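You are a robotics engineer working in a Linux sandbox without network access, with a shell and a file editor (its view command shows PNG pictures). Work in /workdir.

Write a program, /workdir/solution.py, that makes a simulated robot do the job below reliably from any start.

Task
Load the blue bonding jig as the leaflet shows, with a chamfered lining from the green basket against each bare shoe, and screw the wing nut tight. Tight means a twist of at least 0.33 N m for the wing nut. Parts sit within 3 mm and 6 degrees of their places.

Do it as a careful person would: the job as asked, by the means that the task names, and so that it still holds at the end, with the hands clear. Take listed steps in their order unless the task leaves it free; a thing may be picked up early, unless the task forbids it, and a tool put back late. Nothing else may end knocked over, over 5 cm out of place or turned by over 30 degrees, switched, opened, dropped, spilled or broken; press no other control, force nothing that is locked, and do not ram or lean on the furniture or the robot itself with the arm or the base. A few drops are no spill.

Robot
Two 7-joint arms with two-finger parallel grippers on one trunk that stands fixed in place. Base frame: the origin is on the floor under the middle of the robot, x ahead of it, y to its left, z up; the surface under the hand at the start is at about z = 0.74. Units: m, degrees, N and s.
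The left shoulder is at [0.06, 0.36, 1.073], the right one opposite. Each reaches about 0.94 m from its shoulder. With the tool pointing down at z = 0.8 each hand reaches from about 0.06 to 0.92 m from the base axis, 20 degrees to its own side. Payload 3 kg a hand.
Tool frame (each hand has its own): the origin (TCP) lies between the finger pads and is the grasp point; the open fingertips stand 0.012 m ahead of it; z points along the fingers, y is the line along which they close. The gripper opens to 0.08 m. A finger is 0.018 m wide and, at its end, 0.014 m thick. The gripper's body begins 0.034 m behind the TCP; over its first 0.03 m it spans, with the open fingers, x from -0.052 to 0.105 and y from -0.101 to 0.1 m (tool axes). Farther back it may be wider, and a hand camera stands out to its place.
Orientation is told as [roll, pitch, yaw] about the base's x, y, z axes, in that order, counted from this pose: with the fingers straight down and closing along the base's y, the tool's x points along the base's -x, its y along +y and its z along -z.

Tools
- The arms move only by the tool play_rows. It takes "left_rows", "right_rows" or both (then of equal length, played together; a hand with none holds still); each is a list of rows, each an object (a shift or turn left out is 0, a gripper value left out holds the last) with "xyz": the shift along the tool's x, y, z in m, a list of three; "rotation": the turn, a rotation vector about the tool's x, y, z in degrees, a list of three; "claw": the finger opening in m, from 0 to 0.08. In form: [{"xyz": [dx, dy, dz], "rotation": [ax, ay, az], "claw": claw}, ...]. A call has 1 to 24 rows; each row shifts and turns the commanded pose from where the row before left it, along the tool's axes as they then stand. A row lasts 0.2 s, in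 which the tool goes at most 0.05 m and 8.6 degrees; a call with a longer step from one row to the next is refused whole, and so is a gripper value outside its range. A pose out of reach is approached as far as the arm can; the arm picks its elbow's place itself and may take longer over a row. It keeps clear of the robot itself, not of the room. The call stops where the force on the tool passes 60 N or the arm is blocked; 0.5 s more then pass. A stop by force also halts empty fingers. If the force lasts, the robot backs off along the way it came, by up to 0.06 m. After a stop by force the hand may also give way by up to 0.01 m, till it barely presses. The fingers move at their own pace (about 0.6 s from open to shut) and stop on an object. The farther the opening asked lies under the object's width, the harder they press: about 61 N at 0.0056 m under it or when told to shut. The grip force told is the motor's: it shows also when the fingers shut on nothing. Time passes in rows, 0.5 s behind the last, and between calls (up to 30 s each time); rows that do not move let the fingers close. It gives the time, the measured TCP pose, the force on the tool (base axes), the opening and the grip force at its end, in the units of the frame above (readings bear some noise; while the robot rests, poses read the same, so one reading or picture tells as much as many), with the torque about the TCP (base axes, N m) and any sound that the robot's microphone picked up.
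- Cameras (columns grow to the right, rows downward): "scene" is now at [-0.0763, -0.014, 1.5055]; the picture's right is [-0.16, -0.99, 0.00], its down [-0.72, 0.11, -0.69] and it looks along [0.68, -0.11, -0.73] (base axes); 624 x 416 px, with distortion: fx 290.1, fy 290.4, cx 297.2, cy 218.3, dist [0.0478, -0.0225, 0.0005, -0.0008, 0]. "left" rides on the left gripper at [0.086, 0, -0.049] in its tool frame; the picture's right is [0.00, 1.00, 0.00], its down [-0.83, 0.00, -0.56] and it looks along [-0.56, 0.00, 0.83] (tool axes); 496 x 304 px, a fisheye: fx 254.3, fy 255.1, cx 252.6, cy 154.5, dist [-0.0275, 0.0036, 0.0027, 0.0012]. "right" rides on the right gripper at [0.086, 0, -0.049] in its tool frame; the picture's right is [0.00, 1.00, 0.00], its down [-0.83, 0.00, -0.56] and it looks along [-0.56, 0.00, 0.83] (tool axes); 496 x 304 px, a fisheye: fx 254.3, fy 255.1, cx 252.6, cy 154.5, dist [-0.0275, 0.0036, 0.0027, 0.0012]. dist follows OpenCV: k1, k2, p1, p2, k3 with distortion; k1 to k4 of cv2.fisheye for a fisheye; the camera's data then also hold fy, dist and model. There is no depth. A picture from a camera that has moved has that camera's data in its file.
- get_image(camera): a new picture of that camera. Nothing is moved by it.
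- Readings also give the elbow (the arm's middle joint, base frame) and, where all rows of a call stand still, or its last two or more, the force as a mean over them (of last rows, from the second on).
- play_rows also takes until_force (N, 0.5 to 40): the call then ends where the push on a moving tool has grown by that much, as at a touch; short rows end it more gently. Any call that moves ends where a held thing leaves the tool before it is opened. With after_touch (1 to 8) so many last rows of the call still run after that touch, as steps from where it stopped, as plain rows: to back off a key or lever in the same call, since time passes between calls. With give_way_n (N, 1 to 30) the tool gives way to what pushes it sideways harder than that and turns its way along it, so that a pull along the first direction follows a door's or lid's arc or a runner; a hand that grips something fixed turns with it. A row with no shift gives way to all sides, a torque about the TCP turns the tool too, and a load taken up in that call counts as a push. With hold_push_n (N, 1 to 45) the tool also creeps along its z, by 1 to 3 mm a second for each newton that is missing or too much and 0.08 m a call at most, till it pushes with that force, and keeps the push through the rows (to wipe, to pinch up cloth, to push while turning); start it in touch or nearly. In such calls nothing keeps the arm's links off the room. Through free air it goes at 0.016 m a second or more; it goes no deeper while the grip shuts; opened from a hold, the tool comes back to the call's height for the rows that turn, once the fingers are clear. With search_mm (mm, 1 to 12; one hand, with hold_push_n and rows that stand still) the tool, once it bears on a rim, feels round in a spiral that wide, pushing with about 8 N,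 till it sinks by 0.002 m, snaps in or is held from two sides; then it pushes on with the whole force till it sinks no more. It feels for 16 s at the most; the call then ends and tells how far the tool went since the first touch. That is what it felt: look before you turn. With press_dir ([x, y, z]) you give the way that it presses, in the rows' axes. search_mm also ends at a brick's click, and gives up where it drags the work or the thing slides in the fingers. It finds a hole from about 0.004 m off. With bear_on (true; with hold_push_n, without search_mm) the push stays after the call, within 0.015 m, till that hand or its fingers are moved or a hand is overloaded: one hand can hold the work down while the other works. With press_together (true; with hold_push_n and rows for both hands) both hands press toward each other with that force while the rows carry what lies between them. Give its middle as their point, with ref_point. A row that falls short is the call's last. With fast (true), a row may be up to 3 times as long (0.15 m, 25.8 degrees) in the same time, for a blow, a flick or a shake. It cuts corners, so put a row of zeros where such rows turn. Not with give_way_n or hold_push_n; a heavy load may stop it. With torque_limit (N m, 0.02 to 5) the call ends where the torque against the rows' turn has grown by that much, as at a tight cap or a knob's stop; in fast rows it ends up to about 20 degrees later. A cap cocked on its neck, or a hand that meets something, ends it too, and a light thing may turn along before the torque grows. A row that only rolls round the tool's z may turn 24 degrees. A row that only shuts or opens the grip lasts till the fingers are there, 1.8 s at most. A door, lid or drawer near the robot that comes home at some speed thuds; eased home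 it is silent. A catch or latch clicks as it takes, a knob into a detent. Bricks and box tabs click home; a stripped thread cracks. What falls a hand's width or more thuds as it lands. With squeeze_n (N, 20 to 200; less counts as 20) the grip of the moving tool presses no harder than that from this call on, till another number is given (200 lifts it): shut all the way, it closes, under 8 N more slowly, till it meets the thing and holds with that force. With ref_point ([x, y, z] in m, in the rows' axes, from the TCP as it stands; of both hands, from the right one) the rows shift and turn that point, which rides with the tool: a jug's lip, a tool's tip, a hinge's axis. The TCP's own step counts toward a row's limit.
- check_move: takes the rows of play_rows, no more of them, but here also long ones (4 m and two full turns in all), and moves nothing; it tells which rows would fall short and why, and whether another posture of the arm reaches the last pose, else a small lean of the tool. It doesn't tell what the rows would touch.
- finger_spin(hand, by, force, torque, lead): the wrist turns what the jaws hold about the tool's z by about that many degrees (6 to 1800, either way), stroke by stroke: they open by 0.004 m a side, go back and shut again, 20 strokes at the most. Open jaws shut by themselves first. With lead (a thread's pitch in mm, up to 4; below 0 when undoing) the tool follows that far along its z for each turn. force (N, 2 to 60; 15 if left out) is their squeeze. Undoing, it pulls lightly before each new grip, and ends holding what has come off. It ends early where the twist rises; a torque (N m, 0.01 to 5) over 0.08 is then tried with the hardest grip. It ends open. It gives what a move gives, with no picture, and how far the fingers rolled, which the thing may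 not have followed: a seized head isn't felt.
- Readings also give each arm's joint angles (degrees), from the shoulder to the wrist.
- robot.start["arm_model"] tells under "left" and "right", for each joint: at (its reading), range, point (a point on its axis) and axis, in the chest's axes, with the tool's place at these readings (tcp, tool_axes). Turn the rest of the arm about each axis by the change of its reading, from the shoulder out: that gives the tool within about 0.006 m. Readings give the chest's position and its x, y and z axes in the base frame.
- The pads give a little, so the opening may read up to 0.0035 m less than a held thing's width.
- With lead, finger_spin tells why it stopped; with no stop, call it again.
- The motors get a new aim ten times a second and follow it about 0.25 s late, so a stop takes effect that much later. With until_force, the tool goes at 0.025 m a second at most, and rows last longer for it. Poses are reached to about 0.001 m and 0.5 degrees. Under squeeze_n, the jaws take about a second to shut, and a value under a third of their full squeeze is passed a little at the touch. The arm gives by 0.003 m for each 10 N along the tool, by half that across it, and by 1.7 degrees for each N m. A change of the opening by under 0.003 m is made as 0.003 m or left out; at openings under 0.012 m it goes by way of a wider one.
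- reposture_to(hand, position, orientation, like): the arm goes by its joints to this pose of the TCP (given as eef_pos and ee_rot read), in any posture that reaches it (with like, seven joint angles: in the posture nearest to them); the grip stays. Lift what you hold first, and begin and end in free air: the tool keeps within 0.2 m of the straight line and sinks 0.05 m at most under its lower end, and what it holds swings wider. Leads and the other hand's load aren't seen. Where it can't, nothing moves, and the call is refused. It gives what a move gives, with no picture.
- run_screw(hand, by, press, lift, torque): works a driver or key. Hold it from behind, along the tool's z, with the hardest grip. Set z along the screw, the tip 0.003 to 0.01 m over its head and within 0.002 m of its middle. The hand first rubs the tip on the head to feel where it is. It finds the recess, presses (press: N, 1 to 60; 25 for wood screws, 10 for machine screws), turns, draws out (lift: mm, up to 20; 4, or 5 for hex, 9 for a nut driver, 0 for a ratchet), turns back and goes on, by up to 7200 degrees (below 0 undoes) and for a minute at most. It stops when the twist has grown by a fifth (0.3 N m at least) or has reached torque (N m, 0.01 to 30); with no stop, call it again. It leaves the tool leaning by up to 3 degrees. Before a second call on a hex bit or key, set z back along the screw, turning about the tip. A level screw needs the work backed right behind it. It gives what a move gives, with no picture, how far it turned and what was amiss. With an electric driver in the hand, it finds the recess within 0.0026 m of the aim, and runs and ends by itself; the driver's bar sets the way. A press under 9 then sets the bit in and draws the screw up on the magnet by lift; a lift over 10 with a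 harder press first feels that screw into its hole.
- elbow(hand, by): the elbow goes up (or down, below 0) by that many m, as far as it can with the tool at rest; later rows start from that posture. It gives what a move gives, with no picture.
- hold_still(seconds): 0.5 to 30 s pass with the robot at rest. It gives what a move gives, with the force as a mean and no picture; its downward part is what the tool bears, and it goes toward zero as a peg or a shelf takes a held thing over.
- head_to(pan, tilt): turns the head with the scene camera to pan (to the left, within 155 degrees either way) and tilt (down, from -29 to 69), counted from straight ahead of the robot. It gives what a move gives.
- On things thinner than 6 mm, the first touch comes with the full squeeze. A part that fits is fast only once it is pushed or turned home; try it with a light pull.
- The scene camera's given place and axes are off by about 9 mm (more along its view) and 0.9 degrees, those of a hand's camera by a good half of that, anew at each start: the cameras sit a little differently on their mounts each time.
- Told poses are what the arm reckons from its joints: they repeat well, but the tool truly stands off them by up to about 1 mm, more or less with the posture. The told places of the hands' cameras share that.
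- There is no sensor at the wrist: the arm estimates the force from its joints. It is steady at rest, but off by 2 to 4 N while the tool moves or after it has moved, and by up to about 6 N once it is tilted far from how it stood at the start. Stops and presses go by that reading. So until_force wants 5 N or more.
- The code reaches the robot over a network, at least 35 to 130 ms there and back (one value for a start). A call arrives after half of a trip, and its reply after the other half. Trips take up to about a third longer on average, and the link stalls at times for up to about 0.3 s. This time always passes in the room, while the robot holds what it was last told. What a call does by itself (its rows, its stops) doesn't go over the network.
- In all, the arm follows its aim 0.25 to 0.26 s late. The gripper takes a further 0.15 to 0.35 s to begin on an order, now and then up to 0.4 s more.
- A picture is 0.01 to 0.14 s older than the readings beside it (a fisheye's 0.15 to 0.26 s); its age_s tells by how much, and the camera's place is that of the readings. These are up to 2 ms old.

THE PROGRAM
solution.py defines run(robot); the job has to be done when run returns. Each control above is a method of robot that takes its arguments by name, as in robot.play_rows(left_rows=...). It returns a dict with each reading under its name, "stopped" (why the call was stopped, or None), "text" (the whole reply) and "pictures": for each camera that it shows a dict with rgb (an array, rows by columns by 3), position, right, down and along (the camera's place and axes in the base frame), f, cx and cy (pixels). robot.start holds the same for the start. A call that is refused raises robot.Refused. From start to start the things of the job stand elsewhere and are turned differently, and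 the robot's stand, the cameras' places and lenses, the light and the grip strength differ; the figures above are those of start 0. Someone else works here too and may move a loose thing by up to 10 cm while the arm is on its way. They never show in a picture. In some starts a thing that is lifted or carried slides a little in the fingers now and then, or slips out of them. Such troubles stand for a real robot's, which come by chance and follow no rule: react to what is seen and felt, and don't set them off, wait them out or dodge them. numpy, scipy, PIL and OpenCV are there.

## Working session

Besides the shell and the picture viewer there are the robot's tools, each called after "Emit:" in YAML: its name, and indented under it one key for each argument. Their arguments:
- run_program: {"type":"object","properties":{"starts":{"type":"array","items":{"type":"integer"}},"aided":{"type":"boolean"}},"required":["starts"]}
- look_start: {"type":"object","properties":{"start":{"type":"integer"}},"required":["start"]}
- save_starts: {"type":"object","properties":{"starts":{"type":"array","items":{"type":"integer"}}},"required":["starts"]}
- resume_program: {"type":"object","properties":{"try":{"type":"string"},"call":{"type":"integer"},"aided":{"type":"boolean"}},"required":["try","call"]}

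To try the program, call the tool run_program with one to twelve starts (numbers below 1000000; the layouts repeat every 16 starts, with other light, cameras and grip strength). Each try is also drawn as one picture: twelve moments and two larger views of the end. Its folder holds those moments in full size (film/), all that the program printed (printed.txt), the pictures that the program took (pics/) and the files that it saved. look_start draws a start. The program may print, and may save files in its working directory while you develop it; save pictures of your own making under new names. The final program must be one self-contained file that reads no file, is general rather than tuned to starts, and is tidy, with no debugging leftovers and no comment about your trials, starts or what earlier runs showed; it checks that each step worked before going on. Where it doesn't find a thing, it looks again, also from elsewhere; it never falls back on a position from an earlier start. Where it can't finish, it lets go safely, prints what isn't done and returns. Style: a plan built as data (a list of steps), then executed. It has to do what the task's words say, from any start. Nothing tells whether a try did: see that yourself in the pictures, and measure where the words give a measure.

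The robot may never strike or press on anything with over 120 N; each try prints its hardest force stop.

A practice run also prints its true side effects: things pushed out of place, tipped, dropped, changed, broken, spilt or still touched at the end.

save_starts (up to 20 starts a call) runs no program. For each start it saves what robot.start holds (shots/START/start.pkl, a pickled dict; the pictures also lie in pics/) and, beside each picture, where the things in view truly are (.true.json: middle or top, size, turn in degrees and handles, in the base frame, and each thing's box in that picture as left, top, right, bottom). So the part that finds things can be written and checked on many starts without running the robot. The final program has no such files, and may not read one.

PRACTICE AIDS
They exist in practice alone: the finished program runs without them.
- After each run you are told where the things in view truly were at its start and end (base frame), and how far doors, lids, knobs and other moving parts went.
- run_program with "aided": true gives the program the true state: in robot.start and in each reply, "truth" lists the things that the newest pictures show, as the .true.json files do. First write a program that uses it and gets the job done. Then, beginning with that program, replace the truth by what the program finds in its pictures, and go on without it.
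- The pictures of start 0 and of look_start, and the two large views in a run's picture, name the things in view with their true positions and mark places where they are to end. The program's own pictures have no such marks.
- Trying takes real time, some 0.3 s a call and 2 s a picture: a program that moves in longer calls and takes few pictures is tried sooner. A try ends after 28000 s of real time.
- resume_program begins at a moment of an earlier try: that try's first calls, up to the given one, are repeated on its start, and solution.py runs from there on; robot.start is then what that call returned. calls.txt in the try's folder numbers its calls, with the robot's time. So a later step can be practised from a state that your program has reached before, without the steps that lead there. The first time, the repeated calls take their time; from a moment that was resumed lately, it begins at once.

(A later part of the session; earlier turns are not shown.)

```bash
cd /workdir && sed -n 341,700p dev/p8_job.py; cat dev/p9_run.py
```

```text
        """Give a thing the easiest push, counting what its shift costs afterward; returns whether a hand could."""
        clouds = [(points, margin / 2) for points, margin in self.bench.clouds(without=thing, margin=1.5)]
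        stroke = cache(lambda push, angles: self.stroke(thing, push, tool_pose((0, 0, 0), *angles), clouds))

        @cache
        def best_angles(push):
            options = [(0.1 * (abs(pitch) + abs(roll)), (yaw, pitch, roll))
                       for yaw in np.degrees(np.arctan2(push.by[1], push.by[0])) + np.arange(0, 360, 15)
                       for pitch in (0, 10, -10, 22, -22, 32) for roll in (0, 10, -10, 20, -20, 23, -23, 26, -26)]
            return cheapest(options, lambda angles: stroke(push, angles)[0])

        def effort(push):
            cost = best_angles(push)[0] + 30 * sum(map(push.is_like, self.pushes))
            return cost + outlook(*push.by) if np.isfinite(cost) else cost

        if push := cheapest([(push.cost, push) for push in pushes], effort)[1]:
            self.make_stroke(thing, push, *stroke(push, best_angles(push)[1])[1])
        return push is not None

    def make_stroke(self, thing, push, hand, poses, openings):
        print("DBG shove", thing.kind.name, hand.side, push.drags, push.by / MM, openings[[0, -1]], as_six(poses[0])[:3], yaw_and_tilt(poses[0]))
        self.pushes.append(push)
        self.use(hand)
        self.travel(hand, raised(poses[0], 25), opening=openings[0])
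        if hand.lower(25) < 1:
            if push.drags:
                slowly = np.repeat(range(len(poses)), [9] + [2] * (len(poses) - 1))
                hand.play([poses[i] for i in slowly], openings[slowly], hold_push_n=TOUCH,
                          press_dir=(-poses[0][2, :3]).tolist())
                hand.aim = hand.pose
            else:
                hand.play([hand.aim @ inv(poses[0]) @ pose for pose in poses], until_force=TOUCH)
            print("DBG shoved", (hand.pose - poses[-1])[:3, 3] / MM, hand.force, hand.opening)
            thing.pose = shift(*push.by) @ thing.pose
        hand.move(raised(hand.aim, HOVER), stride=NEAR_STRIDE)
        hand.grip(OPEN)

    def make_room(self, part, seats):
        """For a part that no hand can take, shift the basket, or else push the part toward where a hand can."""
        bench = self.bench

        @cache
        def outlook(*by):
            pushed = lambda count: replace(part, pose=shift(*np.multiply(count, by)) @ part.pose)
            return 20 * next((count for count in (1, 2) if self.way_for([pushed(count)], seats)), 3) - 20

        bench.lose(part)
        if self.shove(bench.basket, bench.basket_ways(part)):
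            bench.loose = [other for other in bench.loose if not bench.in_basket(other.middle, RIM_OUTSIDE)]
            self.find_basket()
        else:
            self.shove(bench.astray, bench.ways_out(part), outlook)

    # ------------------------------------------------------------ taking and putting

    def approach(self, kind, seats):
        """Bring a hand over a part that is still where it was seen; returns its way and if that leads to the jig."""
        for _ in range(5):
            parts = self.find(kind)
            if not (found := self.way_for(parts, seats)):
                self.make_room(parts[0], seats)
                raise Trouble(f"no hand can bring the {kind.name} to its seat")
            way, direct = found
            self.way, hand, grip, part = way, way.hand, way.grip, way.part
            self.use(hand)
            before = part.pose
            self.travel(hand, raised(way.grasp, HOVER), opening=grip.opening)
            if self.bench.look_again(hand.look(), part):
                way.grasp, moved = part.pose @ inv(before) @ way.grasp, max(misfit(kind, part.pose, before))
                if moved < 1 or (moved < 15 and np.isfinite(self.grasp_cost(hand, grip, part, way.grasp))):
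                    return way, direct
        raise Trouble(f"the {kind.name} is not where it was seen")

    def pick(self, way):
        """Take a part; from here on its place counts as unknown, till it is seen again."""
        hand, grip, part, name = way.hand, way.grip, way.part, way.part.kind.name
        hold = inv(part.pose) @ way.grasp
        top = (part.cloud[:, 2].max() - lowest(way.grasp, hand_boxes(grip.opening))) / MM
        hand.move(raised(way.grasp, top + 5), stride=15)
        self.bench.lose(part)
        if not self.bench.look_closely(hand.look(), part):
            raise Trouble(f"the {name} has moved")
        hand.trim(raised(part.pose @ hold, top + 3))
        left = hand.lower((hand.pose[2, 3] - (part.pose @ hold)[2, 3]) / MM)
        print("DBG grasp off", as_six(inv(part.pose @ hold) @ hand.pose), left)
        if left > 1.5:
            raise Trouble(f"the fingers met something at the {name}")
        hand.grip(grip.width - 8)
        print("DBG width", hand.opening)
        if not grip.holds(hand.opening):
            raise Trouble(f"the grip missed the {name}")
        self.holding = True
        hand.move(raised(hand.aim, 22), stride=5)
        self.check_hold(way)

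    def check_hold(self, way):
        """Feel whether the part is still in the fingers; if not, it lies on the way since it was last felt."""
        part, now = self.bench.astray, way.hand.pose @ way.held
        if not way.grip.holds(way.hand.opening):
            part.pose, self.holding = shift(*(now - part.pose)[:3, 3] / 2) @ part.pose, False
            raise Trouble(f"the {part.kind.name} slipped from the fingers")
        part.pose = now

    def carry_to(self, way, height):
        load = carry(way.held, way.part.kind.shape.points)
        self.travel(way.hand, raised(way.seat @ inv(way.held), height), load)
        self.check_hold(way)

    def see_hold(self, way):
        """Measure how the part sits in the fingers; returns the view and whether the part shows in it."""
        view = way.hand.look()
        held = self.bench.held_in(view, way.part.kind, way.grip)
        way.held = way.held if held is None else held
        return view, held is not None

    def line_up(self, way, aside):
        """Measure the held part against the jig and bring it just over its seat; returns the tool's seated pose."""
        hand, kind = way.hand, way.part.kind
        for _ in range(3):
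            view, seen = self.see_hold(way)
            if not seen:
                raise Trouble(f"the {kind.name} is not seen in the fingers")
            jig = self.bench.jig_in(view, [(kind.shape, view.tool @ way.held)])
            goal = level(jig) @ inv(self.bench.jig) @ way.seat @ inv(way.held) @ shift(*aside)
            off = as_six(inv(goal) @ raised(hand.pose, (goal[2, 3] - hand.pose[2, 3]) / MM))
            print("DBG line up", as_six(inv(self.bench.jig) @ jig), off)
            if np.linalg.norm(off[:3]) < 4 and np.linalg.norm(off[3:]) < 4:
                break
            hand.move(raised(goal, kind.entry + 8), stride=NEAR_STRIDE)
        hand.trim(raised(goal, kind.entry + 3))
        self.check_hold(way)
        return goal

    def feel_in(self, way):
        """Lower a held part onto its seat, again a little aside if it catches; returns the tool's seated pose."""
        hand, kind = way.hand, way.part.kind
        for aside in FEELERS[:, ::-1] if kind is LININGS else FEELERS:
            goal = self.line_up(way, aside)
            above = lambda: (hand.pose[2, 3] - goal[2, 3]) / MM
            end = THREAD_LENGTH - 3 if kind is NUTS else self.release(way.grip, way.part, goal)[1] + 0.3
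            hand.lower(above() - end, until=TOUCH if kind is NUTS else FIRM_TOUCH)
            print("DBG lowered", end, above(), hand.force)
            if above() < (THREAD_LENGTH + 2.2 if kind is NUTS else max(kind.fall, end + 1.2) + 0.8):
                return goal
            hand.move(raised(goal, kind.entry + 8), stride=5)
        raise Trouble(f"the {kind.name} does not go onto its seat")

    def let_go(self, hand, grip):
        hand.grip(grip.loose)
        self.holding = False
        hand.move(raised(hand.aim, 15), stride=5, opening=grip.loose)
        hand.move(raised(hand.aim, HOVER - 15), opening=OPEN)

    def set_aside(self, way):
        """Set the part down on the table, to take it anew."""
        hand = way.hand
        self.carry_to(way, 30)
        self.see_hold(way)
        goal = way.seat @ inv(way.held)
        hand.move(raised(goal, 28), stride=NEAR_STRIDE)
        hand.lower(28 - self.release(way.grip, way.part, goal)[1])
        self.bench.tilted += [way.seat] if lean(way.seat) > 1 else []
        self.let_go(hand, way.grip)

    def fetch(self, kind, seats):
        """Take a part with a grip that brings it to a free seat; on the way it may be set down and taken anew."""
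        for _ in range(4):
            way, direct = self.approach(kind, self.bench.free_seats(kind, seats))
            self.pick(way)
            if direct:
                self.carry_to(way, kind.entry + 9)
                return way
            self.set_aside(way)
        raise Trouble(f"no grip brings the {kind.name} to its seat")

    def confirm(self, hand, kind, seat):
        """Check, from more sides if in doubt, that a part sits on its seat; one seen off it counts as loose again."""
        bench, target, views = self.bench, carry(seat, kind.shape.middle), []
        facing, side = yaw_of(hand.aim) - hand.bearing(target), -np.copysign(80, hand.twist(hand.aim))
        for turned in (0, side, -side):
            if turned:
                pose = self.viewpoint(hand, target, 0.16, facing + turned, 5)[1]
                if pose is None:
                    continue
                self.travel(hand, pose, opening=OPEN)
            views.append(hand.look())
            part, (distance, angle) = bench.seated_in(views, kind, seat)
            print("DBG seated", kind.name, round(part.quality, 2), as_six(inv(seat) @ part.pose), distance, angle)
            seated = part.quality > 0.45 and distance < 3.5 and angle < 4.2
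            if seated and (turned or not kind.perches):
                break
        if not seated:
            if part.quality > 0.6:
                bench.add(part)
            raise Trouble(f"the {kind.name} is not on its seat")
        bench.placed.append(Part(kind, seat, part.quality))
        bench.astray, bench.tilted = None, []

    def load(self, kind, seats):
        """Put a part on a free seat; one that has fallen onto it stays, and one caught on a rib is pushed home."""
        for part, seat in itertools.product(self.find(kind), self.bench.free_seats(kind, seats)):
            off = max(misfit(kind, part.pose, seat))
            if off < 3.5 or (kind.perches and off < 14 and 3 < lean(part.pose) < 10
                             and self.shove(part, self.bench.ways_home(part))):
                self.bench.lose(part)
                self.confirm(self.active, kind, seat)
                return
        way = self.fetch(kind, seats)
        self.feel_in(way)
        self.let_go(way.hand, way.grip)
        self.confirm(way.hand, kind, way.seat)

    # ------------------------------------------------------------ the wing nut

    def start_thread(self, kind, seats):
        """Set the nut on the stud, unless it has fallen onto it, and give it its first turn under a light push."""
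        for part in self.find(kind):
            if self.bench.from_stud(part.pose[:3, 3]) < 3 * MM and lean(part.pose) < 5:
                self.bench.lose(part)
                self.confirm(self.active, kind, level(part.pose))
                return
        way = self.fetch(kind, seats)
        hand = way.hand
        seated = self.feel_in(way)[2, 3]
        stud, start, stroke = (hand.pose @ way.held)[:3, 3], raised(hand.aim, -1.5), hand.twist(hand.aim) + 90
        hand.play([about(stud, turn(z=-angle)) @ raised(start, -PITCH * angle / 360)
                   for angle in np.linspace(0, stroke, int(stroke / SWING) + 2)], torque_limit=JAMMED)
        print("DBG nut started", (hand.pose[2, 3] - seated) / MM, hand.force, hand.moment)
        nut = shift(*way.seat[:3, 3]) @ shift(z=hand.pose[2, 3] - seated) @ turn(z=heading(hand.pose @ way.held))
        self.let_go(hand, way.grip)
        self.confirm(hand, kind, nut)

    def tighten(self):
        """Turn the nut, half a turn a stroke, till the twist has risen twice at the same place."""
        hand, bench, nut = self.active, self.bench, self.bench.placed[-1]
        seat, wide = bench.jig @ shift(z=NUT_SEAT * MM), BY_THE_WINGS.opening
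        tools = [nut.pose @ turn(z=angle) @ BY_THE_HUB.pose for angle in (0, 180)]
        tool = min(tools, key=lambda pose: abs(hand.twist(pose) - 40))
        self.travel(hand, raised(tool, 24), opening=wide)
        if hand.lower((hand.pose[2, 3] - tool[2, 3]) / MM) > 2:
            raise Trouble("the fingers met something at the wing nut")
        hand.trim(tool)
        height, stops = (nut.pose[2, 3] - seat[2, 3]) / MM, 0
        while stops < 2:
            if height < -4.5:
                raise Trouble("the wing nut does not come tight")
            hand.grip(0)
            if not BY_THE_HUB.holds(hand.opening):
                raise Trouble("the grip missed the wing nut")
            before = hand.twist(hand.pose)
            stopped = hand.roll(60 if stops else before + 90, 2.6 if stops else 23 if height > 4 else SWING,
                                PITCH * (height > 0), torque_limit=TIGHT)
            stroke = before - hand.twist(hand.pose)
            print("DBG stroke", round(height, 1), round(stroke), hand.force, hand.moment, round(hand.opening, 1))
            if stopped and "torque" not in stopped:
                raise Trouble(f"the turn was held up: {stopped}")
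            height -= PITCH * stroke / 360
            stops = 0 if not stopped else stops + 1 if stroke < 15 else 1
            nut.pose = about(seat[:3, 3], turn(z=-stroke)) @ raised(nut.pose, -PITCH * stroke / 360)
            if stops < 2 and hand.twist(hand.pose) < -45:
                hand.grip(wide)
                hand.roll(-180)
        self.let_go(hand, BY_THE_WINGS)
        bench.placed.remove(nut)
        part, (distance, _) = bench.seated_in([hand.look()], NUTS, seat)
        bench.placed.append(part)
        print("DBG tight", round(part.quality, 2), as_six(inv(seat) @ part.pose), distance)
        if height > 3 and (part.quality < 0.45 or distance > 3):
            raise Hopeless("the wing nut jams before it is down")

    # ------------------------------------------------------------ carrying out the plan

    def recover(self):
        """After a trouble: set down what the hand still holds, and bring the hand into free air."""
        hand, way, holding = self.active, self.way, self.holding
        self.way, self.holding = None, False
        self.failures += [way] if way else []
        if hand is None:
            return
        if holding:
            self.bench.astray.pose = hand.pose @ way.held
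        hand.move(raised(hand.aim, 10 if holding else 0), stride=5)
        if holding and way.grip.holds(hand.opening):
            self.unwind(hand)
            seats = (self.best_seat(hand, way.grip, way.part, places, hand.twist(hand.aim))[1]
                     for places in self.bench.free_places(way.part))
            way.seat = next((seat for seat in seats if seat is not None), way.part.pose)
            self.set_aside(way)
        else:
            hand.grip(way.grip.opening if way else hand.opening + 14)
            hand.move(at_least(raised(hand.aim, 5), self.bench.table + 0.11), stride=NEAR_STRIDE)

    def carry_out(self, action, *arguments):
        """Do one step of the plan, with new attempts after troubles; returns whether it is done."""
        troubled = False
        for _ in range(ATTEMPTS):
            try:
                if troubled:
                    self.recover()
                getattr(self, action)(*arguments)
                self.way = None
                return True
            except self.troubles as trouble:
                print(f"Trouble: {trouble}.")
                troubled = True
                if isinstance(trouble, Hopeless):
                    break
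        return False

    def withdraw(self):
        """Let go of everything and put the arm aside."""
        for _ in range(3):
            try:
                self.recover()
                if self.active:
                    self.unwind(self.active)
                    self.travel(self.active, self.active.park, opening=OPEN)
                return
            except self.troubles as trouble:
                print(f"Trouble: {trouble}.")


def run(robot):
    job, steps = Job(robot), list(PLAN)
    while steps and job.carry_out(*steps[0][1:]):
        print(f"Done: {steps.pop(0)[0]}.")
    job.withdraw()
    for words, *_ in steps:
        print(f"Not done: {words}.")
```

Emit:
run_program:
  starts: [113,114,115,116,117,118,120,121,122,123,124,125]

```text
start 113: the program ran to its end; ended at 622 s after 310 calls; force stops 0; side effects: none; picture: runs/061_start113/film.png
truly, at the start (base frame, m): clamp ring middle [0.876, -0.027, 0.75], turned 146.0 degrees; spreader cone middle [0.736, 0.161, 0.756], turned 49.0 degrees; chamfered lining middle [0.49, 0.114, 0.756], turned 47.0 degrees; bare clutch shoe middle [0.7, -0.133, 0.753], turned -176.0 degrees; chamfered lining middle [0.515, 0.164, 0.756], turned 54.0 degrees; bare clutch shoe middle [0.832, -0.17, 0.753], turned -55.0 degrees; chamfered lining middle [0.556, 0.202, 0.756], turned 61.0 degrees; bare clutch shoe middle [0.746, -0.231, 0.753], turned -103.0 degrees; thick washer middle [0.6, -0.028, 0.757], turned 144.0 degrees; wing nut middle [0.797, 0.123, 0.755], turned -39.0 degrees; green basket middle [0.52, 0.163, 0.781], turned 53.0 degrees; leaflet middle [0.862, 0.307, 0.876], turned -27.0 degrees; washer rest middle [0.6, -0.028, 0.749], turned -36.0 degrees
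truly, at the end (base frame, m): clamp ring middle [0.707, 0.048, 0.764], turned 105.0 degrees; spreader cone middle [0.707, 0.049, 0.777], turned 131.0 degrees; chamfered lining middle [0.677, 0.011, 0.767], turned -125.0 degrees; bare clutch shoe middle [0.695, 0.079, 0.767], turned 111.0 degrees; chamfered lining middle [0.688, 0.092, 0.767], turned 112.0 degrees; bare clutch shoe middle [0.738, 0.044, 0.767], turned -9.0 degrees; chamfered lining middle [0.753, 0.042, 0.767], turned -9.0 degrees; bare clutch shoe middle [0.687, 0.024, 0.767], turned -129.0 degrees; thick washer middle [0.707, 0.049, 0.792], turned -103.0 degrees; wing nut middle [0.706, 0.049, 0.806], turned -64.0 degrees; door lever middle [0.563, 0.835, 1.024], turned to -0.0 degrees (shut 0.0, open 40.0); door middle [0.337, 1.015, 1.002], turned to 0.0 degrees (shut 0.0, open 100.0)
truly, parts that move: door turns from 0 (shut) to 100 (open) degrees: 0 at the start, 0 to 0 on the way, 0 at the end; door lever turns from 0 (shut) to 40 (open) degrees: -0 at the start, -0 to -0 on the way, -0 at the end; brown mailer left inner wall turns from 90 (shut) to 0 (open) degrees: 0 at the start, 0 to 0 on the way, 0 at the end; brown mailer left wall top turns from 90 (shut) to 0 (open) degrees: 0 at the start, 0 to 0 on the way, 0 at the end; brown mailer left front ear turns from 90 (shut) to 0 (open) degrees: -0 at the start, -0 to -0 on the way, -0 at the end; brown mailer left outer wall turns from 90 (shut) to 0 (open) degrees: 0 at the start, 0 to 0 on the way, 0 at the end
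Done: find the jig.
Done: find the parts.
Done: put the first shoe on its pins.
Trouble: the shoe has moved.
Done: put the second shoe on its pins.
Done: put the third shoe on its pins.
Done: lay the clamp ring round the shoes.
Done: stand the first lining between a shoe and the ring.
Done: stand the second lining between a shoe and the ring.
Done: stand the third lining between a shoe and the ring.
Done: put the spreader cone on the stud.
Done: put the washer on the cone.
Done: start the wing nut on its thread.
Done: screw the wing nut tight.

start 114: the program ran to its end; ended at 2598 s after 756 calls; force stops 0; side effects: bj washer on the floor; picture: runs/061_start114/film.png
truly, at the start (base frame, m): clamp ring middle [0.646, -0.174, 0.745], turned 104.0 degrees; spreader cone middle [0.644, 0.066, 0.751], turned -162.0 degrees; chamfered lining middle [0.406, 0.206, 0.751], turned 2.0 degrees; bare clutch shoe middle [0.527, -0.061, 0.748], turned 97.0 degrees; chamfered lining middle [0.46, 0.223, 0.751], turned 9.0 degrees; bare clutch shoe middle [0.393, -0.075, 0.748], turned -7.0 degrees; chamfered lining middle [0.515, 0.221, 0.751], turned 16.0 degrees; bare clutch shoe middle [0.524, -0.235, 0.748], turned -74.0 degrees; thick washer middle [0.363, 0.049, 0.752], turned 83.0 degrees; wing nut middle [0.697, -0.052, 0.749], turned -56.0 degrees; green basket middle [0.462, 0.219, 0.776], turned 8.0 degrees; washer rest middle [0.363, 0.049, 0.744], turned -97.0 degrees; red-taped bundle middle [0.545, -0.305, 0.748], turned -96.0 degrees; leaflet middle [0.84, 0.146, 0.871], turned -91.0 degrees; blue-taped bundle middle [0.67, -0.348, 0.748], turned -94.0 degrees; brown mailer left inner wall middle [0.514, -0.412, 0.739],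 turned to 0.0 degrees (shut 90.0, open 0.0)
truly, at the end (base frame, m): clamp ring middle [0.521, 0.043, 0.759], turned 123.0 degrees; spreader cone middle [0.522, 0.043, 0.772], turned 160.0 degrees; chamfered lining middle [0.473, 0.036, 0.762], turned -172.0 degrees; bare clutch shoe middle [0.535, 0.073, 0.762], turned 66.0 degrees; chamfered lining middle [0.542, 0.086, 0.762], turned 65.0 degrees; bare clutch shoe middle [0.489, 0.04, 0.762], turned -174.0 degrees; chamfered lining middle [0.549, 0.005, 0.762], turned -54.0 degrees; bare clutch shoe middle [0.541, 0.016, 0.762], turned -54.0 degrees; wing nut middle [0.697, -0.052, 0.749], turned -56.0 degrees; brown mailer front wall middle [0.445, -0.607, 0.739], turned to 0.0 degrees (shut 90.0, open 0.0); brown mailer right front ear middle [0.458, -0.726, 0.739], turned to -0.0 degrees (shut 90.0, open 0.0); brown mailer left front ear middle [0.435, -0.488, 0.739], turned to -0.0 degrees (shut 90.0, open 0.0); brown mailer middle [0.532, -0.599, 0.739], turned -84.0 degrees; brown mailer right outer wall middle [0.544, -0.723, 0.739], turned to 0.0 degrees (shut 90.0, open 0.0); brown mailer right wall top middle [0.547, -0.754, 0.739], turned to 0.0 degrees (shut 90.0, open 0.0); brown mailer right inner wall middle [0.55, -0.785, 0.739], turned to 0.0 degrees (shut 90.0, open 0.0)
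truly, parts that move: brown mailer left inner wall turns from 90 (shut) to 0 (open) degrees: 0 at the start, 0 to 0 on the way, 0 at the end; brown mailer front wall turns from 90 (shut) to 0 (open) degrees: 0 at the start, 0 to 0 on the way, 0 at the end; brown mailer right front ear turns from 90 (shut) to 0 (open) degrees: -0 at the start, -0 to -0 on the way, -0 at the end; brown mailer left front ear turns from 90 (shut) to 0 (open) degrees: -0 at the start, -0 to -0 on the way, -0 at the end; brown mailer right outer wall turns from 90 (shut) to 0 (open) degrees: 0 at the start, 0 to 0 on the way, 0 at the end; brown mailer right wall top turns from 90 (shut) to 0 (open) degrees: 0 at the start, 0 to 0 on the way, 0 at the end; brown mailer left wall top turns from 90 (shut) to 0 (open) degrees: 0 at the start, 0 to 0 on the way, 0 at the end; brown mailer left outer wall turns from 90 (shut) to 0 (open) degrees: 0 at the start, 0 to 0 on the way, 0 at the end
Done: find the jig.
Done: find the parts.
Done: put the first shoe on its pins.
Done: put the second shoe on its pins.
Trouble: the right arm was held up: stopped in row 18 (right hand): the held thing left the tool; the commanded pose is now the measured one.
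Done: put the third shoe on its pins.
Done: lay the clamp ring round the shoes.
Done: stand the first lining between a shoe and the ring.
Done: stand the second lining between a shoe and the ring.
Done: stand the third lining between a shoe and the ring.
Done: put the spreader cone on the stud.
Trouble: no hand can bring the washer to its seat.
Trouble: no hand can bring the washer to its seat.
Trouble: no hand can bring the washer to its seat.
Trouble: no hand can bring the washer to its seat.
Trouble: the grip missed the washer.
Trouble: no hand can bring the washer to its seat.
Trouble: no hand can bring the washer to its seat.
Trouble: no hand can bring the washer to its seat.
Trouble: no hand can bring the washer to its seat.
Trouble: no hand can bring the washer to its seat.
Trouble: the grip missed the washer.
Trouble: no hand can bring the washer to its seat.
Trouble: no hand can bring the washer to its seat.
Trouble: no hand can bring the washer to its seat.
Not done: put the washer on the cone.
Not done: start the wing nut on its thread.
Not done: screw the wing nut tight.

start 115: the program ran to its end; ended at 537 s after 292 calls; force stops 0; side effects: none; picture: runs/061_start115/film.png
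truly, at the start (base frame, m): clamp ring middle [0.567, -0.209, 0.748], turned 20.0 degrees; spreader cone middle [0.651, 0.012, 0.754], turned 90.0 degrees; chamfered lining middle [0.494, 0.206, 0.754], turned -22.0 degrees; bare clutch shoe middle [0.37, -0.128, 0.751], turned -116.0 degrees; chamfered lining middle [0.549, 0.201, 0.754], turned -15.0 degrees; bare clutch shoe middle [0.424, -0.227, 0.751], turned -97.0 degrees; chamfered lining middle [0.599, 0.176, 0.754], turned -8.0 degrees; bare clutch shoe middle [0.33, -0.221, 0.751], turned -162.0 degrees; thick washer middle [0.341, 0.02, 0.755], turned 89.0 degrees; wing nut middle [0.695, -0.064, 0.752], turned 39.0 degrees; green basket middle [0.55, 0.195, 0.779], turned -16.0 degrees; leaflet middle [0.851, 0.004, 0.873], turned -87.0 degrees; red-taped bundle middle [0.496, -0.36, 0.751], turned 79.0 degrees; washer rest middle [0.341, 0.02, 0.747], turned -91.0 degrees; blue-taped bundle middle [0.617, -0.41, 0.751], turned -99.0 degrees
truly, at the end (base frame, m): clamp ring middle [0.502, -0.008, 0.762], turned 39.0 degrees; spreader cone middle [0.502, -0.007, 0.775], turned 61.0 degrees; chamfered lining middle [0.454, -0.008, 0.765], turned -179.0 degrees; bare clutch shoe middle [0.471, -0.008, 0.765], turned -180.0 degrees; chamfered lining middle [0.525, 0.034, 0.765], turned 63.0 degrees; bare clutch shoe middle [0.518, -0.036, 0.765], turned -59.0 degrees; chamfered lining middle [0.527, -0.048, 0.765], turned -58.0 degrees; bare clutch shoe middle [0.518, 0.02, 0.765], turned 61.0 degrees; thick washer middle [0.503, -0.008, 0.79], turned 74.0 degrees; wing nut middle [0.502, -0.008, 0.803], turned 168.0 degrees; brown mailer front wall middle [0.371, -0.649, 0.742], turned to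 0.0 degrees (shut 90.0, open 0.0); brown mailer right front ear middle [0.374, -0.768, 0.742], turned to -0.0 degrees (shut 90.0, open 0.0); brown mailer left front ear middle [0.371, -0.53, 0.742], turned to -0.0 degrees (shut 90.0, open 0.0); brown mailer middle [0.459, -0.648, 0.742], turned -89.0 degrees; brown mailer right outer wall middle [0.46, -0.773, 0.742], turned to 0.0 degrees (shut 90.0, open 0.0); brown mailer left outer wall middle [0.457, -0.523, 0.742], turned to 0.0 degrees (shut 90.0, open 0.0)
truly, parts that move: brown mailer front wall turns from 90 (shut) to 0 (open) degrees: 0 at the start, 0 to 0 on the way, 0 at the end; brown mailer left front ear turns from 90 (shut) to 0 (open) degrees: -0 at the start, -0 to -0 on the way, -0 at the end; brown mailer right outer wall turns from 90 (shut) to 0 (open) degrees: 0 at the start, 0 to 0 on the way, 0 at the end; brown mailer left outer wall turns from 90 (shut) to 0 (open) degrees: 0 at the start, 0 to 0 on the way, 0 at the end; brown mailer left wall top turns from 90 (shut) to 0 (open) degrees: 0 at the start, 0 to 0 on the way, 0 at the end; brown mailer right front ear turns from 90 (shut) to 0 (open) degrees: -0 at the start, -0 to -0 on the way, -0 at the end; brown mailer left inner wall turns from 90 (shut) to 0 (open) degrees: 0 at the start, 0 to 0 on the way, 0 at the end; brown mailer left lid wing turns from 90 (shut) to 0 (open) degrees: 0 at the start, 0 to 0 on the way, 0 at the end
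Done: find the jig.
Done: find the parts.
Done: put the first shoe on its pins.
Done: put the second shoe on its pins.
Done: put the third shoe on its pins.
Done: lay the clamp ring round the shoes.
Done: stand the first lining between a shoe and the ring.
Done: stand the second lining between a shoe and the ring.
Done: stand the third lining between a shoe and the ring.
Done: put the spreader cone on the stud.
Done: put the washer on the cone.
Done: start the wing nut on its thread.
Done: screw the wing nut tight.

start 116: the program ran to its end; ended at 555 s after 291 calls; force stops 0; side effects: none; picture: runs/061_start116/film.png
truly, at the start (base frame, m): clamp ring middle [0.589, -0.168, 0.754], turned 118.0 degrees; spreader cone middle [0.65, 0.078, 0.76], turned -5.0 degrees; chamfered lining middle [0.376, 0.181, 0.76], turned 2.0 degrees; bare clutch shoe middle [0.355, -0.101, 0.757], turned 179.0 degrees; chamfered lining middle [0.429, 0.199, 0.76], turned 9.0 degrees; bare clutch shoe middle [0.459, -0.229, 0.757], turned -89.0 degrees; chamfered lining middle [0.485, 0.196, 0.76], turned 16.0 degrees; bare clutch shoe middle [0.36, -0.214, 0.757], turned 109.0 degrees; thick washer middle [0.436, -0.111, 0.761], turned 94.0 degrees; wing nut middle [0.667, -0.038, 0.759], turned -4.0 degrees; washer rest middle [0.436, -0.111, 0.753], turned -86.0 degrees; red-taped bundle middle [0.505, -0.328, 0.757], turned -96.0 degrees; blue-taped bundle middle [0.63, -0.372, 0.757], turned -94.0 degrees; green basket middle [0.431, 0.194, 0.785], turned 8.0 degrees; brown mailer left inner wall middle [0.473, -0.436, 0.748], turned to 0.0 degrees (shut 90.0, open 0.0); brown mailer left wall top middle [0.476, -0.466, 0.748], turned to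 0.0 degrees (shut 90.0, open 0.0)
truly, at the end (base frame, m): clamp ring middle [0.483, 0.02, 0.768], turned 138.0 degrees; spreader cone middle [0.483, 0.019, 0.781], turned -61.0 degrees; chamfered lining middle [0.436, 0.015, 0.771], turned -172.0 degrees; bare clutch shoe middle [0.45, 0.017, 0.771], turned -174.0 degrees; chamfered lining middle [0.503, 0.064, 0.771], turned 65.0 degrees; bare clutch shoe middle [0.501, -0.006, 0.771], turned -55.0 degrees; chamfered lining middle [0.511, -0.018, 0.771], turned -55.0 degrees; bare clutch shoe middle [0.496, 0.049, 0.771], turned 64.0 degrees; thick washer middle [0.483, 0.021, 0.796], turned 98.0 degrees; wing nut middle [0.483, 0.02, 0.809], turned 171.0 degrees; brown mailer front wall middle [0.404, -0.63, 0.748], turned to 0.0 degrees (shut 90.0, open 0.0); brown mailer right front ear middle [0.416, -0.749, 0.748], turned to -0.0 degrees (shut 90.0, open 0.0); brown mailer left front ear middle [0.394, -0.511, 0.748], turned to -0.0 degrees (shut 90.0, open 0.0); brown mailer middle [0.49, -0.622, 0.748], turned -85.0 degrees; brown mailer right outer wall middle [0.502, -0.746, 0.748], turned to 0.0 degrees (shut 90.0, open 0.0); brown mailer right wall top middle [0.505, -0.778, 0.748], turned to 0.0 degrees (shut 90.0, open 0.0)
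truly, parts that move: brown mailer left inner wall turns from 90 (shut) to 0 (open) degrees: 0 at the start, 0 to 0 on the way, 0 at the end; brown mailer left wall top turns from 90 (shut) to 0 (open) degrees: 0 at the start, 0 to 0 on the way, 0 at the end; brown mailer front wall turns from 90 (shut) to 0 (open) degrees: 0 at the start, 0 to 0 on the way, 0 at the end; brown mailer right front ear turns from 90 (shut) to 0 (open) degrees: -0 at the start, -0 to -0 on the way, -0 at the end; brown mailer left front ear turns from 90 (shut) to 0 (open) degrees: -0 at the start, -0 to -0 on the way, -0 at the end; brown mailer right outer wall turns from 90 (shut) to 0 (open) degrees: 0 at the start, 0 to 0 on the way, 0 at the end; brown mailer right wall top turns from 90 (shut) to 0 (open) degrees: 0 at the start, 0 to 0 on the way, 0 at the end; brown mailer left outer wall turns from 90 (shut) to 0 (open) degrees: 0 at the start, 0 to 0 on the way, 0 at the end
Done: find the jig.
Done: find the parts.
Done: put the first shoe on its pins.
Done: put the second shoe on its pins.
Done: put the third shoe on its pins.
Done: lay the clamp ring round the shoes.
Done: stand the first lining between a shoe and the ring.
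Done: stand the second lining between a shoe and the ring.
Done: stand the third lining between a shoe and the ring.
Done: put the spreader cone on the stud.
Done: put the washer on the cone.
Done: start the wing nut on its thread.
Done: screw the wing nut tight.

start 117: the program ran to its end; ended at 633 s after 326 calls; force stops 0; side effects: none; picture: runs/061_start117/film.png
truly, at the start (base frame, m): clamp ring middle [0.711, -0.201, 0.752], turned 86.0 degrees; spreader cone middle [0.575, -0.163, 0.758], turned -96.0 degrees; chamfered lining middle [0.506, 0.184, 0.758], turned -4.0 degrees; bare clutch shoe middle [0.45, -0.087, 0.755], turned 121.0 degrees; chamfered lining middle [0.561, 0.196, 0.758], turned 3.0 degrees; bare clutch shoe middle [0.45, -0.169, 0.755], turned -60.0 degrees; chamfered lining middle [0.616, 0.187, 0.758], turned 10.0 degrees; bare clutch shoe middle [0.476, -0.27, 0.755], turned 147.0 degrees; thick washer middle [0.422, -0.005, 0.759], turned 111.0 degrees; wing nut middle [0.667, 0.021, 0.756], turned -47.0 degrees; green basket middle [0.563, 0.191, 0.783], turned 2.0 degrees; red-taped bundle middle [0.601, -0.333, 0.755], turned 85.0 degrees; blue-taped bundle middle [0.727, -0.371, 0.755], turned -93.0 degrees; brown mailer left inner wall middle [0.571, -0.437, 0.746], turned to 0.0 degrees (shut 90.0, open 0.0); washer rest middle [0.422, -0.005, 0.751], turned -69.0 degrees; brown mailer left wall top middle [0.574, -0.468, 0.746], turned to 0.0 degrees (shut 90.0, open 0.0)
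truly, at the end (base frame, m): clamp ring middle [0.573, 0.018, 0.766], turned 106.0 degrees; spreader cone middle [0.573, 0.018, 0.779], turned -75.0 degrees; chamfered lining middle [0.526, 0.015, 0.769], turned -176.0 degrees; bare clutch shoe middle [0.587, 0.049, 0.769], turned 66.0 degrees; chamfered lining middle [0.592, 0.062, 0.769], turned 66.0 degrees; bare clutch shoe middle [0.592, -0.007, 0.769], turned -53.0 degrees; chamfered lining middle [0.601, -0.02, 0.769], turned -55.0 degrees; bare clutch shoe middle [0.541, 0.015, 0.769], turned -175.0 degrees; thick washer middle [0.574, 0.019, 0.794], turned 101.0 degrees; wing nut middle [0.573, 0.019, 0.807], turned 173.0 degrees; brown mailer front wall middle [0.505, -0.633, 0.746], turned to 0.0 degrees (shut 90.0, open 0.0); brown mailer right front ear middle [0.519, -0.751, 0.746], turned to -0.0 degrees (shut 90.0, open 0.0); brown mailer left front ear middle [0.493, -0.514, 0.746], turned to -0.0 degrees (shut 90.0, open 0.0); brown mailer middle [0.591, -0.623, 0.746], turned -84.0 degrees
truly, parts that move: brown mailer left inner wall turns from 90 (shut) to 0 (open) degrees: 0 at the start, 0 to 0 on the way, 0 at the end; brown mailer left wall top turns from 90 (shut) to 0 (open) degrees: 0 at the start, 0 to 0 on the way, 0 at the end; brown mailer front wall turns from 90 (shut) to 0 (open) degrees: 0 at the start, 0 to 0 on the way, 0 at the end; brown mailer right front ear turns from 90 (shut) to 0 (open) degrees: -0 at the start, -0 to -0 on the way, -0 at the end; brown mailer left front ear turns from 90 (shut) to 0 (open) degrees: -0 at the start, -0 to -0 on the way, -0 at the end; brown mailer left outer wall turns from 90 (shut) to 0 (open) degrees: 0 at the start, 0 to 0 on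 the way, 0 at the end; brown mailer left back ear turns from 90 (shut) to 0 (open) degrees: 0 at the start, 0 to 0 on the way, 0 at the end
Done: find the jig.
Done: find the parts.
Done: put the first shoe on its pins.
Trouble: the right arm was held up: stopped in row 6 (right hand): the held thing left the tool; the commanded pose is now the measured one.
Done: put the second shoe on its pins.
Done: put the third shoe on its pins.
Done: lay the clamp ring round the shoes.
Done: stand the first lining between a shoe and the ring.
Done: stand the second lining between a shoe and the ring.
Done: stand the third lining between a shoe and the ring.
Done: put the spreader cone on the stud.
Done: put the washer on the cone.
Done: start the wing nut on its thread.
Done: screw the wing nut tight.

start 118: the program ran to its end; ended at 1053 s after 399 calls; force stops 0; side effects: none; picture: runs/061_start118/film.png
truly, at the start (base frame, m): clamp ring middle [0.879, -0.067, 0.741], turned 138.0 degrees; spreader cone middle [0.696, 0.143, 0.747], turned 25.0 degrees; chamfered lining middle [0.478, 0.173, 0.747], turned 42.0 degrees; bare clutch shoe middle [0.672, -0.178, 0.744], turned -41.0 degrees; chamfered lining middle [0.508, 0.221, 0.747], turned 49.0 degrees; bare clutch shoe middle [0.768, -0.123, 0.744], turned 40.0 degrees; chamfered lining middle [0.552, 0.255, 0.747], turned 56.0 degrees; bare clutch shoe middle [0.805, -0.298, 0.744], turned 115.0 degrees; thick washer middle [0.516, -0.043, 0.748], turned 161.0 degrees; wing nut middle [0.854, 0.048, 0.745], turned -112.0 degrees; green basket middle [0.512, 0.219, 0.772], turned 48.0 degrees; washer rest middle [0.516, -0.043, 0.74], turned -19.0 degrees; leaflet middle [0.89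, 0.273, 0.866], turned -52.0 degrees
truly, at the end (base frame, m): clamp ring middle [0.658, 0.016, 0.755], turned 96.0 degrees; spreader cone middle [0.658, 0.017, 0.768], turned 13.0 degrees; chamfered lining middle [0.627, -0.017, 0.757], turned -133.0 degrees; bare clutch shoe middle [0.69, 0.009, 0.758], turned -12.0 degrees; chamfered lining middle [0.645, 0.062, 0.757], turned 106.0 degrees; bare clutch shoe middle [0.637, -0.007, 0.758], turned -133.0 degrees; chamfered lining middle [0.704, 0.005, 0.757], turned -13.0 degrees; bare clutch shoe middle [0.649, 0.048, 0.758], turned 107.0 degrees; thick washer middle [0.659, 0.016, 0.783], turned 119.0 degrees; wing nut middle [0.936, 0.043, 0.745], turned -81.0 degrees; door lever middle [0.579, 0.812, 1.014], turned to -0.0 degrees (shut 0.0, open 40.0); door middle [0.368, 1.009, 0.993], turned to 0.0 degrees (shut 0.0, open 100.0)
truly, parts that move: door lever turns from 0 (shut) to 40 (open) degrees: -0 at the start, -0 to -0 on the way, -0 at the end; door turns from 0 (shut) to 100 (open) degrees: 0 at the start, 0 to 0 on the way, 0 at the end; brown mailer left inner wall turns from 90 (shut) to 0 (open) degrees: 0 at the start, 0 to 0 on the way, 0 at the end; brown mailer left wall top turns from 90 (shut) to 0 (open) degrees: 0 at the start, 0 to 0 on the way, 0 at the end; brown mailer left front ear turns from 90 (shut) to 0 (open) degrees: -0 at the start, -0 to -0 on the way, -0 at the end; brown mailer left outer wall turns from 90 (shut) to 0 (open) degrees: 0 at the start, 0 to 0 on the way, 0 at the end; brown mailer left back ear turns from 90 (shut) to 0 (open) degrees: 0 at the start, 0 to 0 on the way, 0 at the end
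Done: find the jig.
Done: find the parts.
Done: put the first shoe on its pins.
Trouble: the right arm was held up: stopped in row 6 (right hand): the held thing left the tool; the commanded pose is now the measured one.
Done: put the second shoe on its pins.
Done: put the third shoe on its pins.
Done: lay the clamp ring round the shoes.
Done: stand the first lining between a shoe and the ring.
Trouble: the lining is not on its seat.
Trouble: the grip missed the lining.
Done: stand the second lining between a shoe and the ring.
Done: stand the third lining between a shoe and the ring.
Done: put the spreader cone on the stud.
Done: put the washer on the cone.
Trouble: the grip missed the wing nut.
Trouble: no wing nut was found.
Not done: start the wing nut on its thread.
Not done: screw the wing nut tight.

start 120: the program ran to its end; ended at 639 s after 327 calls; force stops 0; side effects: none; picture: runs/061_start120/film.png
truly, at the start (base frame, m): clamp ring middle [0.798, -0.065, 0.75], turned 128.0 degrees; spreader cone middle [0.657, 0.085, 0.756], turned 135.0 degrees; chamfered lining middle [0.435, 0.091, 0.756], turned 40.0 degrees; bare clutch shoe middle [0.592, -0.189, 0.753], turned 94.0 degrees; chamfered lining middle [0.466, 0.137, 0.756], turned 47.0 degrees; bare clutch shoe middle [0.781, -0.218, 0.753], turned -46.0 degrees; chamfered lining middle [0.512, 0.169, 0.756], turned 54.0 degrees; bare clutch shoe middle [0.669, -0.246, 0.753], turned -101.0 degrees; thick washer middle [0.516, -0.065, 0.757], turned 131.0 degrees; wing nut middle [0.731, 0.041, 0.755], turned 124.0 degrees; green basket middle [0.471, 0.135, 0.781], turned 46.0 degrees; washer rest middle [0.516, -0.065, 0.749], turned -49.0 degrees; leaflet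 middle [0.8, 0.264, 0.876], turned -38.0 degrees; red-taped bundle middle [0.855, -0.293, 0.753], turned -58.0 degrees
truly, at the end (base frame, m): clamp ring middle [0.622, -0.034, 0.764], turned 142.0 degrees; spreader cone middle [0.622, -0.033, 0.777], turned 58.0 degrees; chamfered lining middle [0.587, -0.066, 0.767], turned -138.0 degrees; bare clutch shoe middle [0.614, -0.002, 0.767], turned 104.0 degrees; chamfered lining middle [0.61, 0.013, 0.767], turned 104.0 degrees; bare clutch shoe middle [0.653, -0.043, 0.767], turned -16.0 degrees; chamfered lining middle [0.667, -0.048, 0.767], turned -16.0 degrees; bare clutch shoe middle [0.599, -0.056, 0.767], turned -137.0 degrees; thick washer middle [0.622, -0.033, 0.792], turned 131.0 degrees; wing nut middle [0.622, -0.034, 0.806], turned 172.0 degrees; door lever middle [0.59, 0.765, 1.024], turned to -0.0 degrees (shut 0.0, open 40.0); door middle [0.391, 0.974, 1.002], turned to 0.0 degrees (shut 0.0, open 100.0)
truly, parts that move: door lever turns from 0 (shut) to 40 (open) degrees: -0 at the start, -0 to -0 on the way, -0 at the end; door turns from 0 (shut) to 100 (open) degrees: 0 at the start, 0 to 0 on the way, 0 at the end; brown mailer left inner wall turns from 90 (shut) to 0 (open) degrees: 0 at the start, 0 to 0 on the way, 0 at the end; brown mailer left wall top turns from 90 (shut) to 0 (open) degrees: 0 at the start, 0 to 0 on the way, 0 at the end; brown mailer left outer wall turns from 90 (shut) to 0 (open) degrees: 0 at the start, 0 to 0 on the way, 0 at the end; brown mailer left back ear turns from 90 (shut) to 0 (open) degrees: 0 at the start, 0 to 0 on the way, 0 at the end
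Done: find the jig.
Done: find the parts.
Done: put the first shoe on its pins.
Done: put the second shoe on its pins.
Done: put the third shoe on its pins.
Done: lay the clamp ring round the shoes.
Done: stand the first lining between a shoe and the ring.
Done: stand the second lining between a shoe and the ring.
Done: stand the third lining between a shoe and the ring.
Done: put the spreader cone on the stud.
Trouble: the washer has moved.
Done: put the washer on the cone.
Done: start the wing nut on its thread.
Done: screw the wing nut tight.

start 121: the program ran to its end; ended at 566 s after 311 calls; force stops 0; side effects: none; picture: runs/061_start121/film.png
truly, at the start (base frame, m): clamp ring middle [0.625, -0.583, 0.745], turned 74.0 degrees; spreader cone middle [0.666, -0.336, 0.751], turned -5.0 degrees; chamfered lining middle [0.487, -0.189, 0.751], turned 0.0 degrees; bare clutch shoe middle [0.377, -0.491, 0.748], turned 173.0 degrees; chamfered lining middle [0.541, -0.173, 0.751], turned 7.0 degrees; bare clutch shoe middle [0.474, -0.528, 0.748], turned -84.0 degrees; chamfered lining middle [0.596, -0.177, 0.751], turned 14.0 degrees; bare clutch shoe middle [0.447, -0.622, 0.748], turned -43.0 degrees; thick washer middle [0.41, -0.39, 0.752], turned 112.0 degrees; wing nut middle [0.663, -0.467, 0.749], turned -176.0 degrees; washer rest middle [0.41, -0.39, 0.744], turned -68.0 degrees; red-taped bundle middle [0.549, -0.737, 0.748], turned -97.0 degrees; green basket middle [0.543, -0.178, 0.776], turned 6.0 degrees
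truly, at the end (base frame, m): clamp ring middle [0.53, -0.388, 0.759], turned 85.0 degrees; spreader cone middle [0.53, -0.388, 0.772], turned -25.0 degrees; chamfered lining middle [0.557, -0.427, 0.762], turned -56.0 degrees; bare clutch shoe middle [0.544, -0.359, 0.762], turned 65.0 degrees; chamfered lining middle [0.549, -0.346, 0.762], turned 66.0 degrees; bare clutch shoe middle [0.548, -0.415, 0.762], turned -55.0 degrees; chamfered lining middle [0.482, -0.392, 0.762], turned -177.0 degrees; bare clutch shoe middle [0.498, -0.391, 0.762], turned -175.0 degrees; thick washer middle [0.529, -0.388, 0.787], turned 66.0 degrees; wing nut middle [0.53, -0.388, 0.8], turned -57.0 degrees; red-taped bundle middle [0.549, -0.737, 0.748], turned -97.0 degrees; brown mailer left inner wall middle [0.515, -0.844, 0.739], turned to 0.0 degrees (shut 90.0, open 0.0); washer rest middle [0.411, -0.39, 0.744], turned -68.0 degrees
truly, parts that move: brown mailer left inner wall turns from 90 (shut) to 0 (open) degrees: 0 at the start, 0 to 0 on the way, 0 at the end; brown mailer left front ear turns from 90 (shut) to 0 (open) degrees: -0 at the start, -0 to -0 on the way, -0 at the end; brown mailer left wall top turns from 90 (shut) to 0 (open) degrees: 0 at the start, 0 to 0 on the way, 0 at the end; brown mailer left outer wall turns from 90 (shut) to 0 (open) degrees: 0 at the start, 0 to 0 on the way, 0 at the end; brown mailer left back ear turns from 90 (shut) to 0 (open) degrees: 0 at the start, 0 to 0 on the way, 0 at the end; brown mailer left lid wing turns from 90 (shut) to 0 (open) degrees: 0 at the start, 0 to 0 on the way, 0 at the end
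Done: find the jig.
Done: find the parts.
Trouble: the fingers met something at the shoe.
Done: put the first shoe on its pins.
Done: put the second shoe on its pins.
Done: put the third shoe on its pins.
Done: lay the clamp ring round the shoes.
Done: stand the first lining between a shoe and the ring.
Done: stand the second lining between a shoe and the ring.
Done: stand the third lining between a shoe and the ring.
Done: put the spreader cone on the stud.
Done: put the washer on the cone.
Done: start the wing nut on its thread.
Done: screw the wing nut tight.

start 122: the program ran to its end; ended at 669 s after 344 calls; force stops 0; side effects: none; picture: runs/061_start122/film.png
truly, at the start (base frame, m): clamp ring middle [0.836, 0.004, 0.754], turned 121.0 degrees; spreader cone middle [0.695, 0.203, 0.761], turned 85.0 degrees; chamfered lining middle [0.472, 0.215, 0.76], turned 39.0 degrees; bare clutch shoe middle [0.531, 0.042, 0.757], turned 138.0 degrees; chamfered lining middle [0.504, 0.261, 0.76], turned 46.0 degrees; bare clutch shoe middle [0.683, -0.037, 0.757], turned -51.0 degrees; chamfered lining middle [0.55, 0.293, 0.76], turned 53.0 degrees; bare clutch shoe middle [0.753, -0.162, 0.757], turned 33.0 degrees; thick washer middle [0.567, -0.012, 0.761], turned 126.0 degrees; wing nut middle [0.768, 0.114, 0.759], turned -40.0 degrees; green basket middle [0.508, 0.259, 0.785], turned 45.0 degrees; washer rest middle [0.567, -0.012, 0.753], turned -54.0 degrees
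truly, at the end (base frame, m): clamp ring middle [0.656, 0.1, 0.768], turned 91.0 degrees; spreader cone middle [0.657, 0.1, 0.781], turned 72.0 degrees; chamfered lining middle [0.623, 0.066, 0.771], turned -133.0 degrees; bare clutch shoe middle [0.688, 0.093, 0.771], turned -13.0 degrees; chamfered lining middle [0.643, 0.145, 0.771], turned 107.0 degrees; bare clutch shoe middle [0.634, 0.076, 0.771], turned -133.0 degrees; chamfered lining middle [0.702, 0.088, 0.771], turned -14.0 degrees; bare clutch shoe middle [0.647, 0.132, 0.771], turned 107.0 degrees; thick washer middle [0.656, 0.099, 0.796], turned 126.0 degrees; wing nut middle [0.656, 0.1, 0.809], turned 171.0 degrees; door lever middle [0.577, 0.896, 1.028], turned to -0.0 degrees (shut 0.0, open 40.0); door middle [0.367, 1.093, 1.006], turned to 0.0 degrees (shut 0.0, open 100.0)
truly, parts that move: door lever turns from 0 (shut) to 40 (open) degrees: -0 at the start, -0 to -0 on the way, -0 at the end; door turns from 0 (shut) to 100 (open) degrees: 0 at the start, 0 to 0 on the way, 0 at the end; brown mailer left inner wall turns from 90 (shut) to 0 (open) degrees: 0 at the start, 0 to 0 on the way, 0 at the end; brown mailer left wall top turns from 90 (shut) to 0 (open) degrees: 0 at the start, 0 to 0 on the way, 0 at the end; brown mailer left outer wall turns from 90 (shut) to 0 (open) degrees: 0 at the start, 0 to 0 on the way, 0 at the end; brown mailer left front ear turns from 90 (shut) to 0 (open) degrees: -0 at the start, -0 to -0 on the way, -0 at the end
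Done: find the jig.
Done: find the parts.
Done: put the first shoe on its pins.
Done: put the second shoe on its pins.
Done: put the third shoe on its pins.
Done: lay the clamp ring round the shoes.
Done: stand the first lining between a shoe and the ring.
Done: stand the second lining between a shoe and the ring.
Done: stand the third lining between a shoe and the ring.
Done: put the spreader cone on the stud.
Done: put the washer on the cone.
Done: start the wing nut on its thread.
Done: screw the wing nut tight.

start 123: the program ran to its end; ended at 561 s after 289 calls; force stops 0; side effects: none; picture: runs/061_start123/film.png
truly, at the start (base frame, m): clamp ring middle [0.775, -0.111, 0.738], turned 28.0 degrees; spreader cone middle [0.656, 0.119, 0.744], turned -133.0 degrees; chamfered lining middle [0.382, 0.129, 0.744], turned 30.0 degrees; bare clutch shoe middle [0.594, -0.13, 0.741], turned 67.0 degrees; chamfered lining middle [0.42, 0.17, 0.744], turned 37.0 degrees; bare clutch shoe middle [0.667, -0.199, 0.741], turned 37.0 degrees; chamfered lining middle [0.471, 0.194, 0.744], turned 44.0 degrees; bare clutch shoe middle [0.689, -0.339, 0.741], turned -129.0 degrees; thick washer middle [0.444, -0.034, 0.745], turned 160.0 degrees; wing nut middle [0.664, -0.065, 0.742], turned 30.0 degrees; red-taped bundle middle [0.793, -0.265, 0.741], turned 117.0 degrees; green basket middle [0.425, 0.167, 0.769], turned 36.0 degrees; leaflet middle [0.858, 0.169, 0.864], turned -50.0 degrees; brown mailer left inner wall middle [0.823, -0.369, 0.732], turned to 0.0 degrees (shut 90.0, open 0.0); blue-taped bundle middle [0.92, -0.23, 0.741], turned -61.0 degrees; brown mailer left wall top middle [0.843, -0.394, 0.732], turned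 to 0.0 degrees (shut 90.0, open 0.0)
truly, at the end (base frame, m): clamp ring middle [0.582, 0.017, 0.752], turned 49.0 degrees; spreader cone middle [0.583, 0.018, 0.765], turned -64.0 degrees; chamfered lining middle [0.626, 0.001, 0.755], turned -20.0 degrees; bare clutch shoe middle [0.578, 0.05, 0.755], turned 99.0 degrees; chamfered lining middle [0.575, 0.065, 0.755], turned 98.0 degrees; bare clutch shoe middle [0.613, 0.005, 0.755], turned -22.0 degrees; chamfered lining middle [0.546, -0.012, 0.755], turned -142.0 degrees; bare clutch shoe middle [0.557, -0.003, 0.755], turned -142.0 degrees; thick washer middle [0.583, 0.017, 0.78], turned 108.0 degrees; wing nut middle [0.582, 0.017, 0.793], turned 72.0 degrees; door lever middle [0.622, 0.816, 1.012], turned to -0.0 degrees (shut 0.0, open 40.0); door middle [0.442, 1.042, 0.99], turned to 0.0 degrees (shut 0.0, open 100.0)
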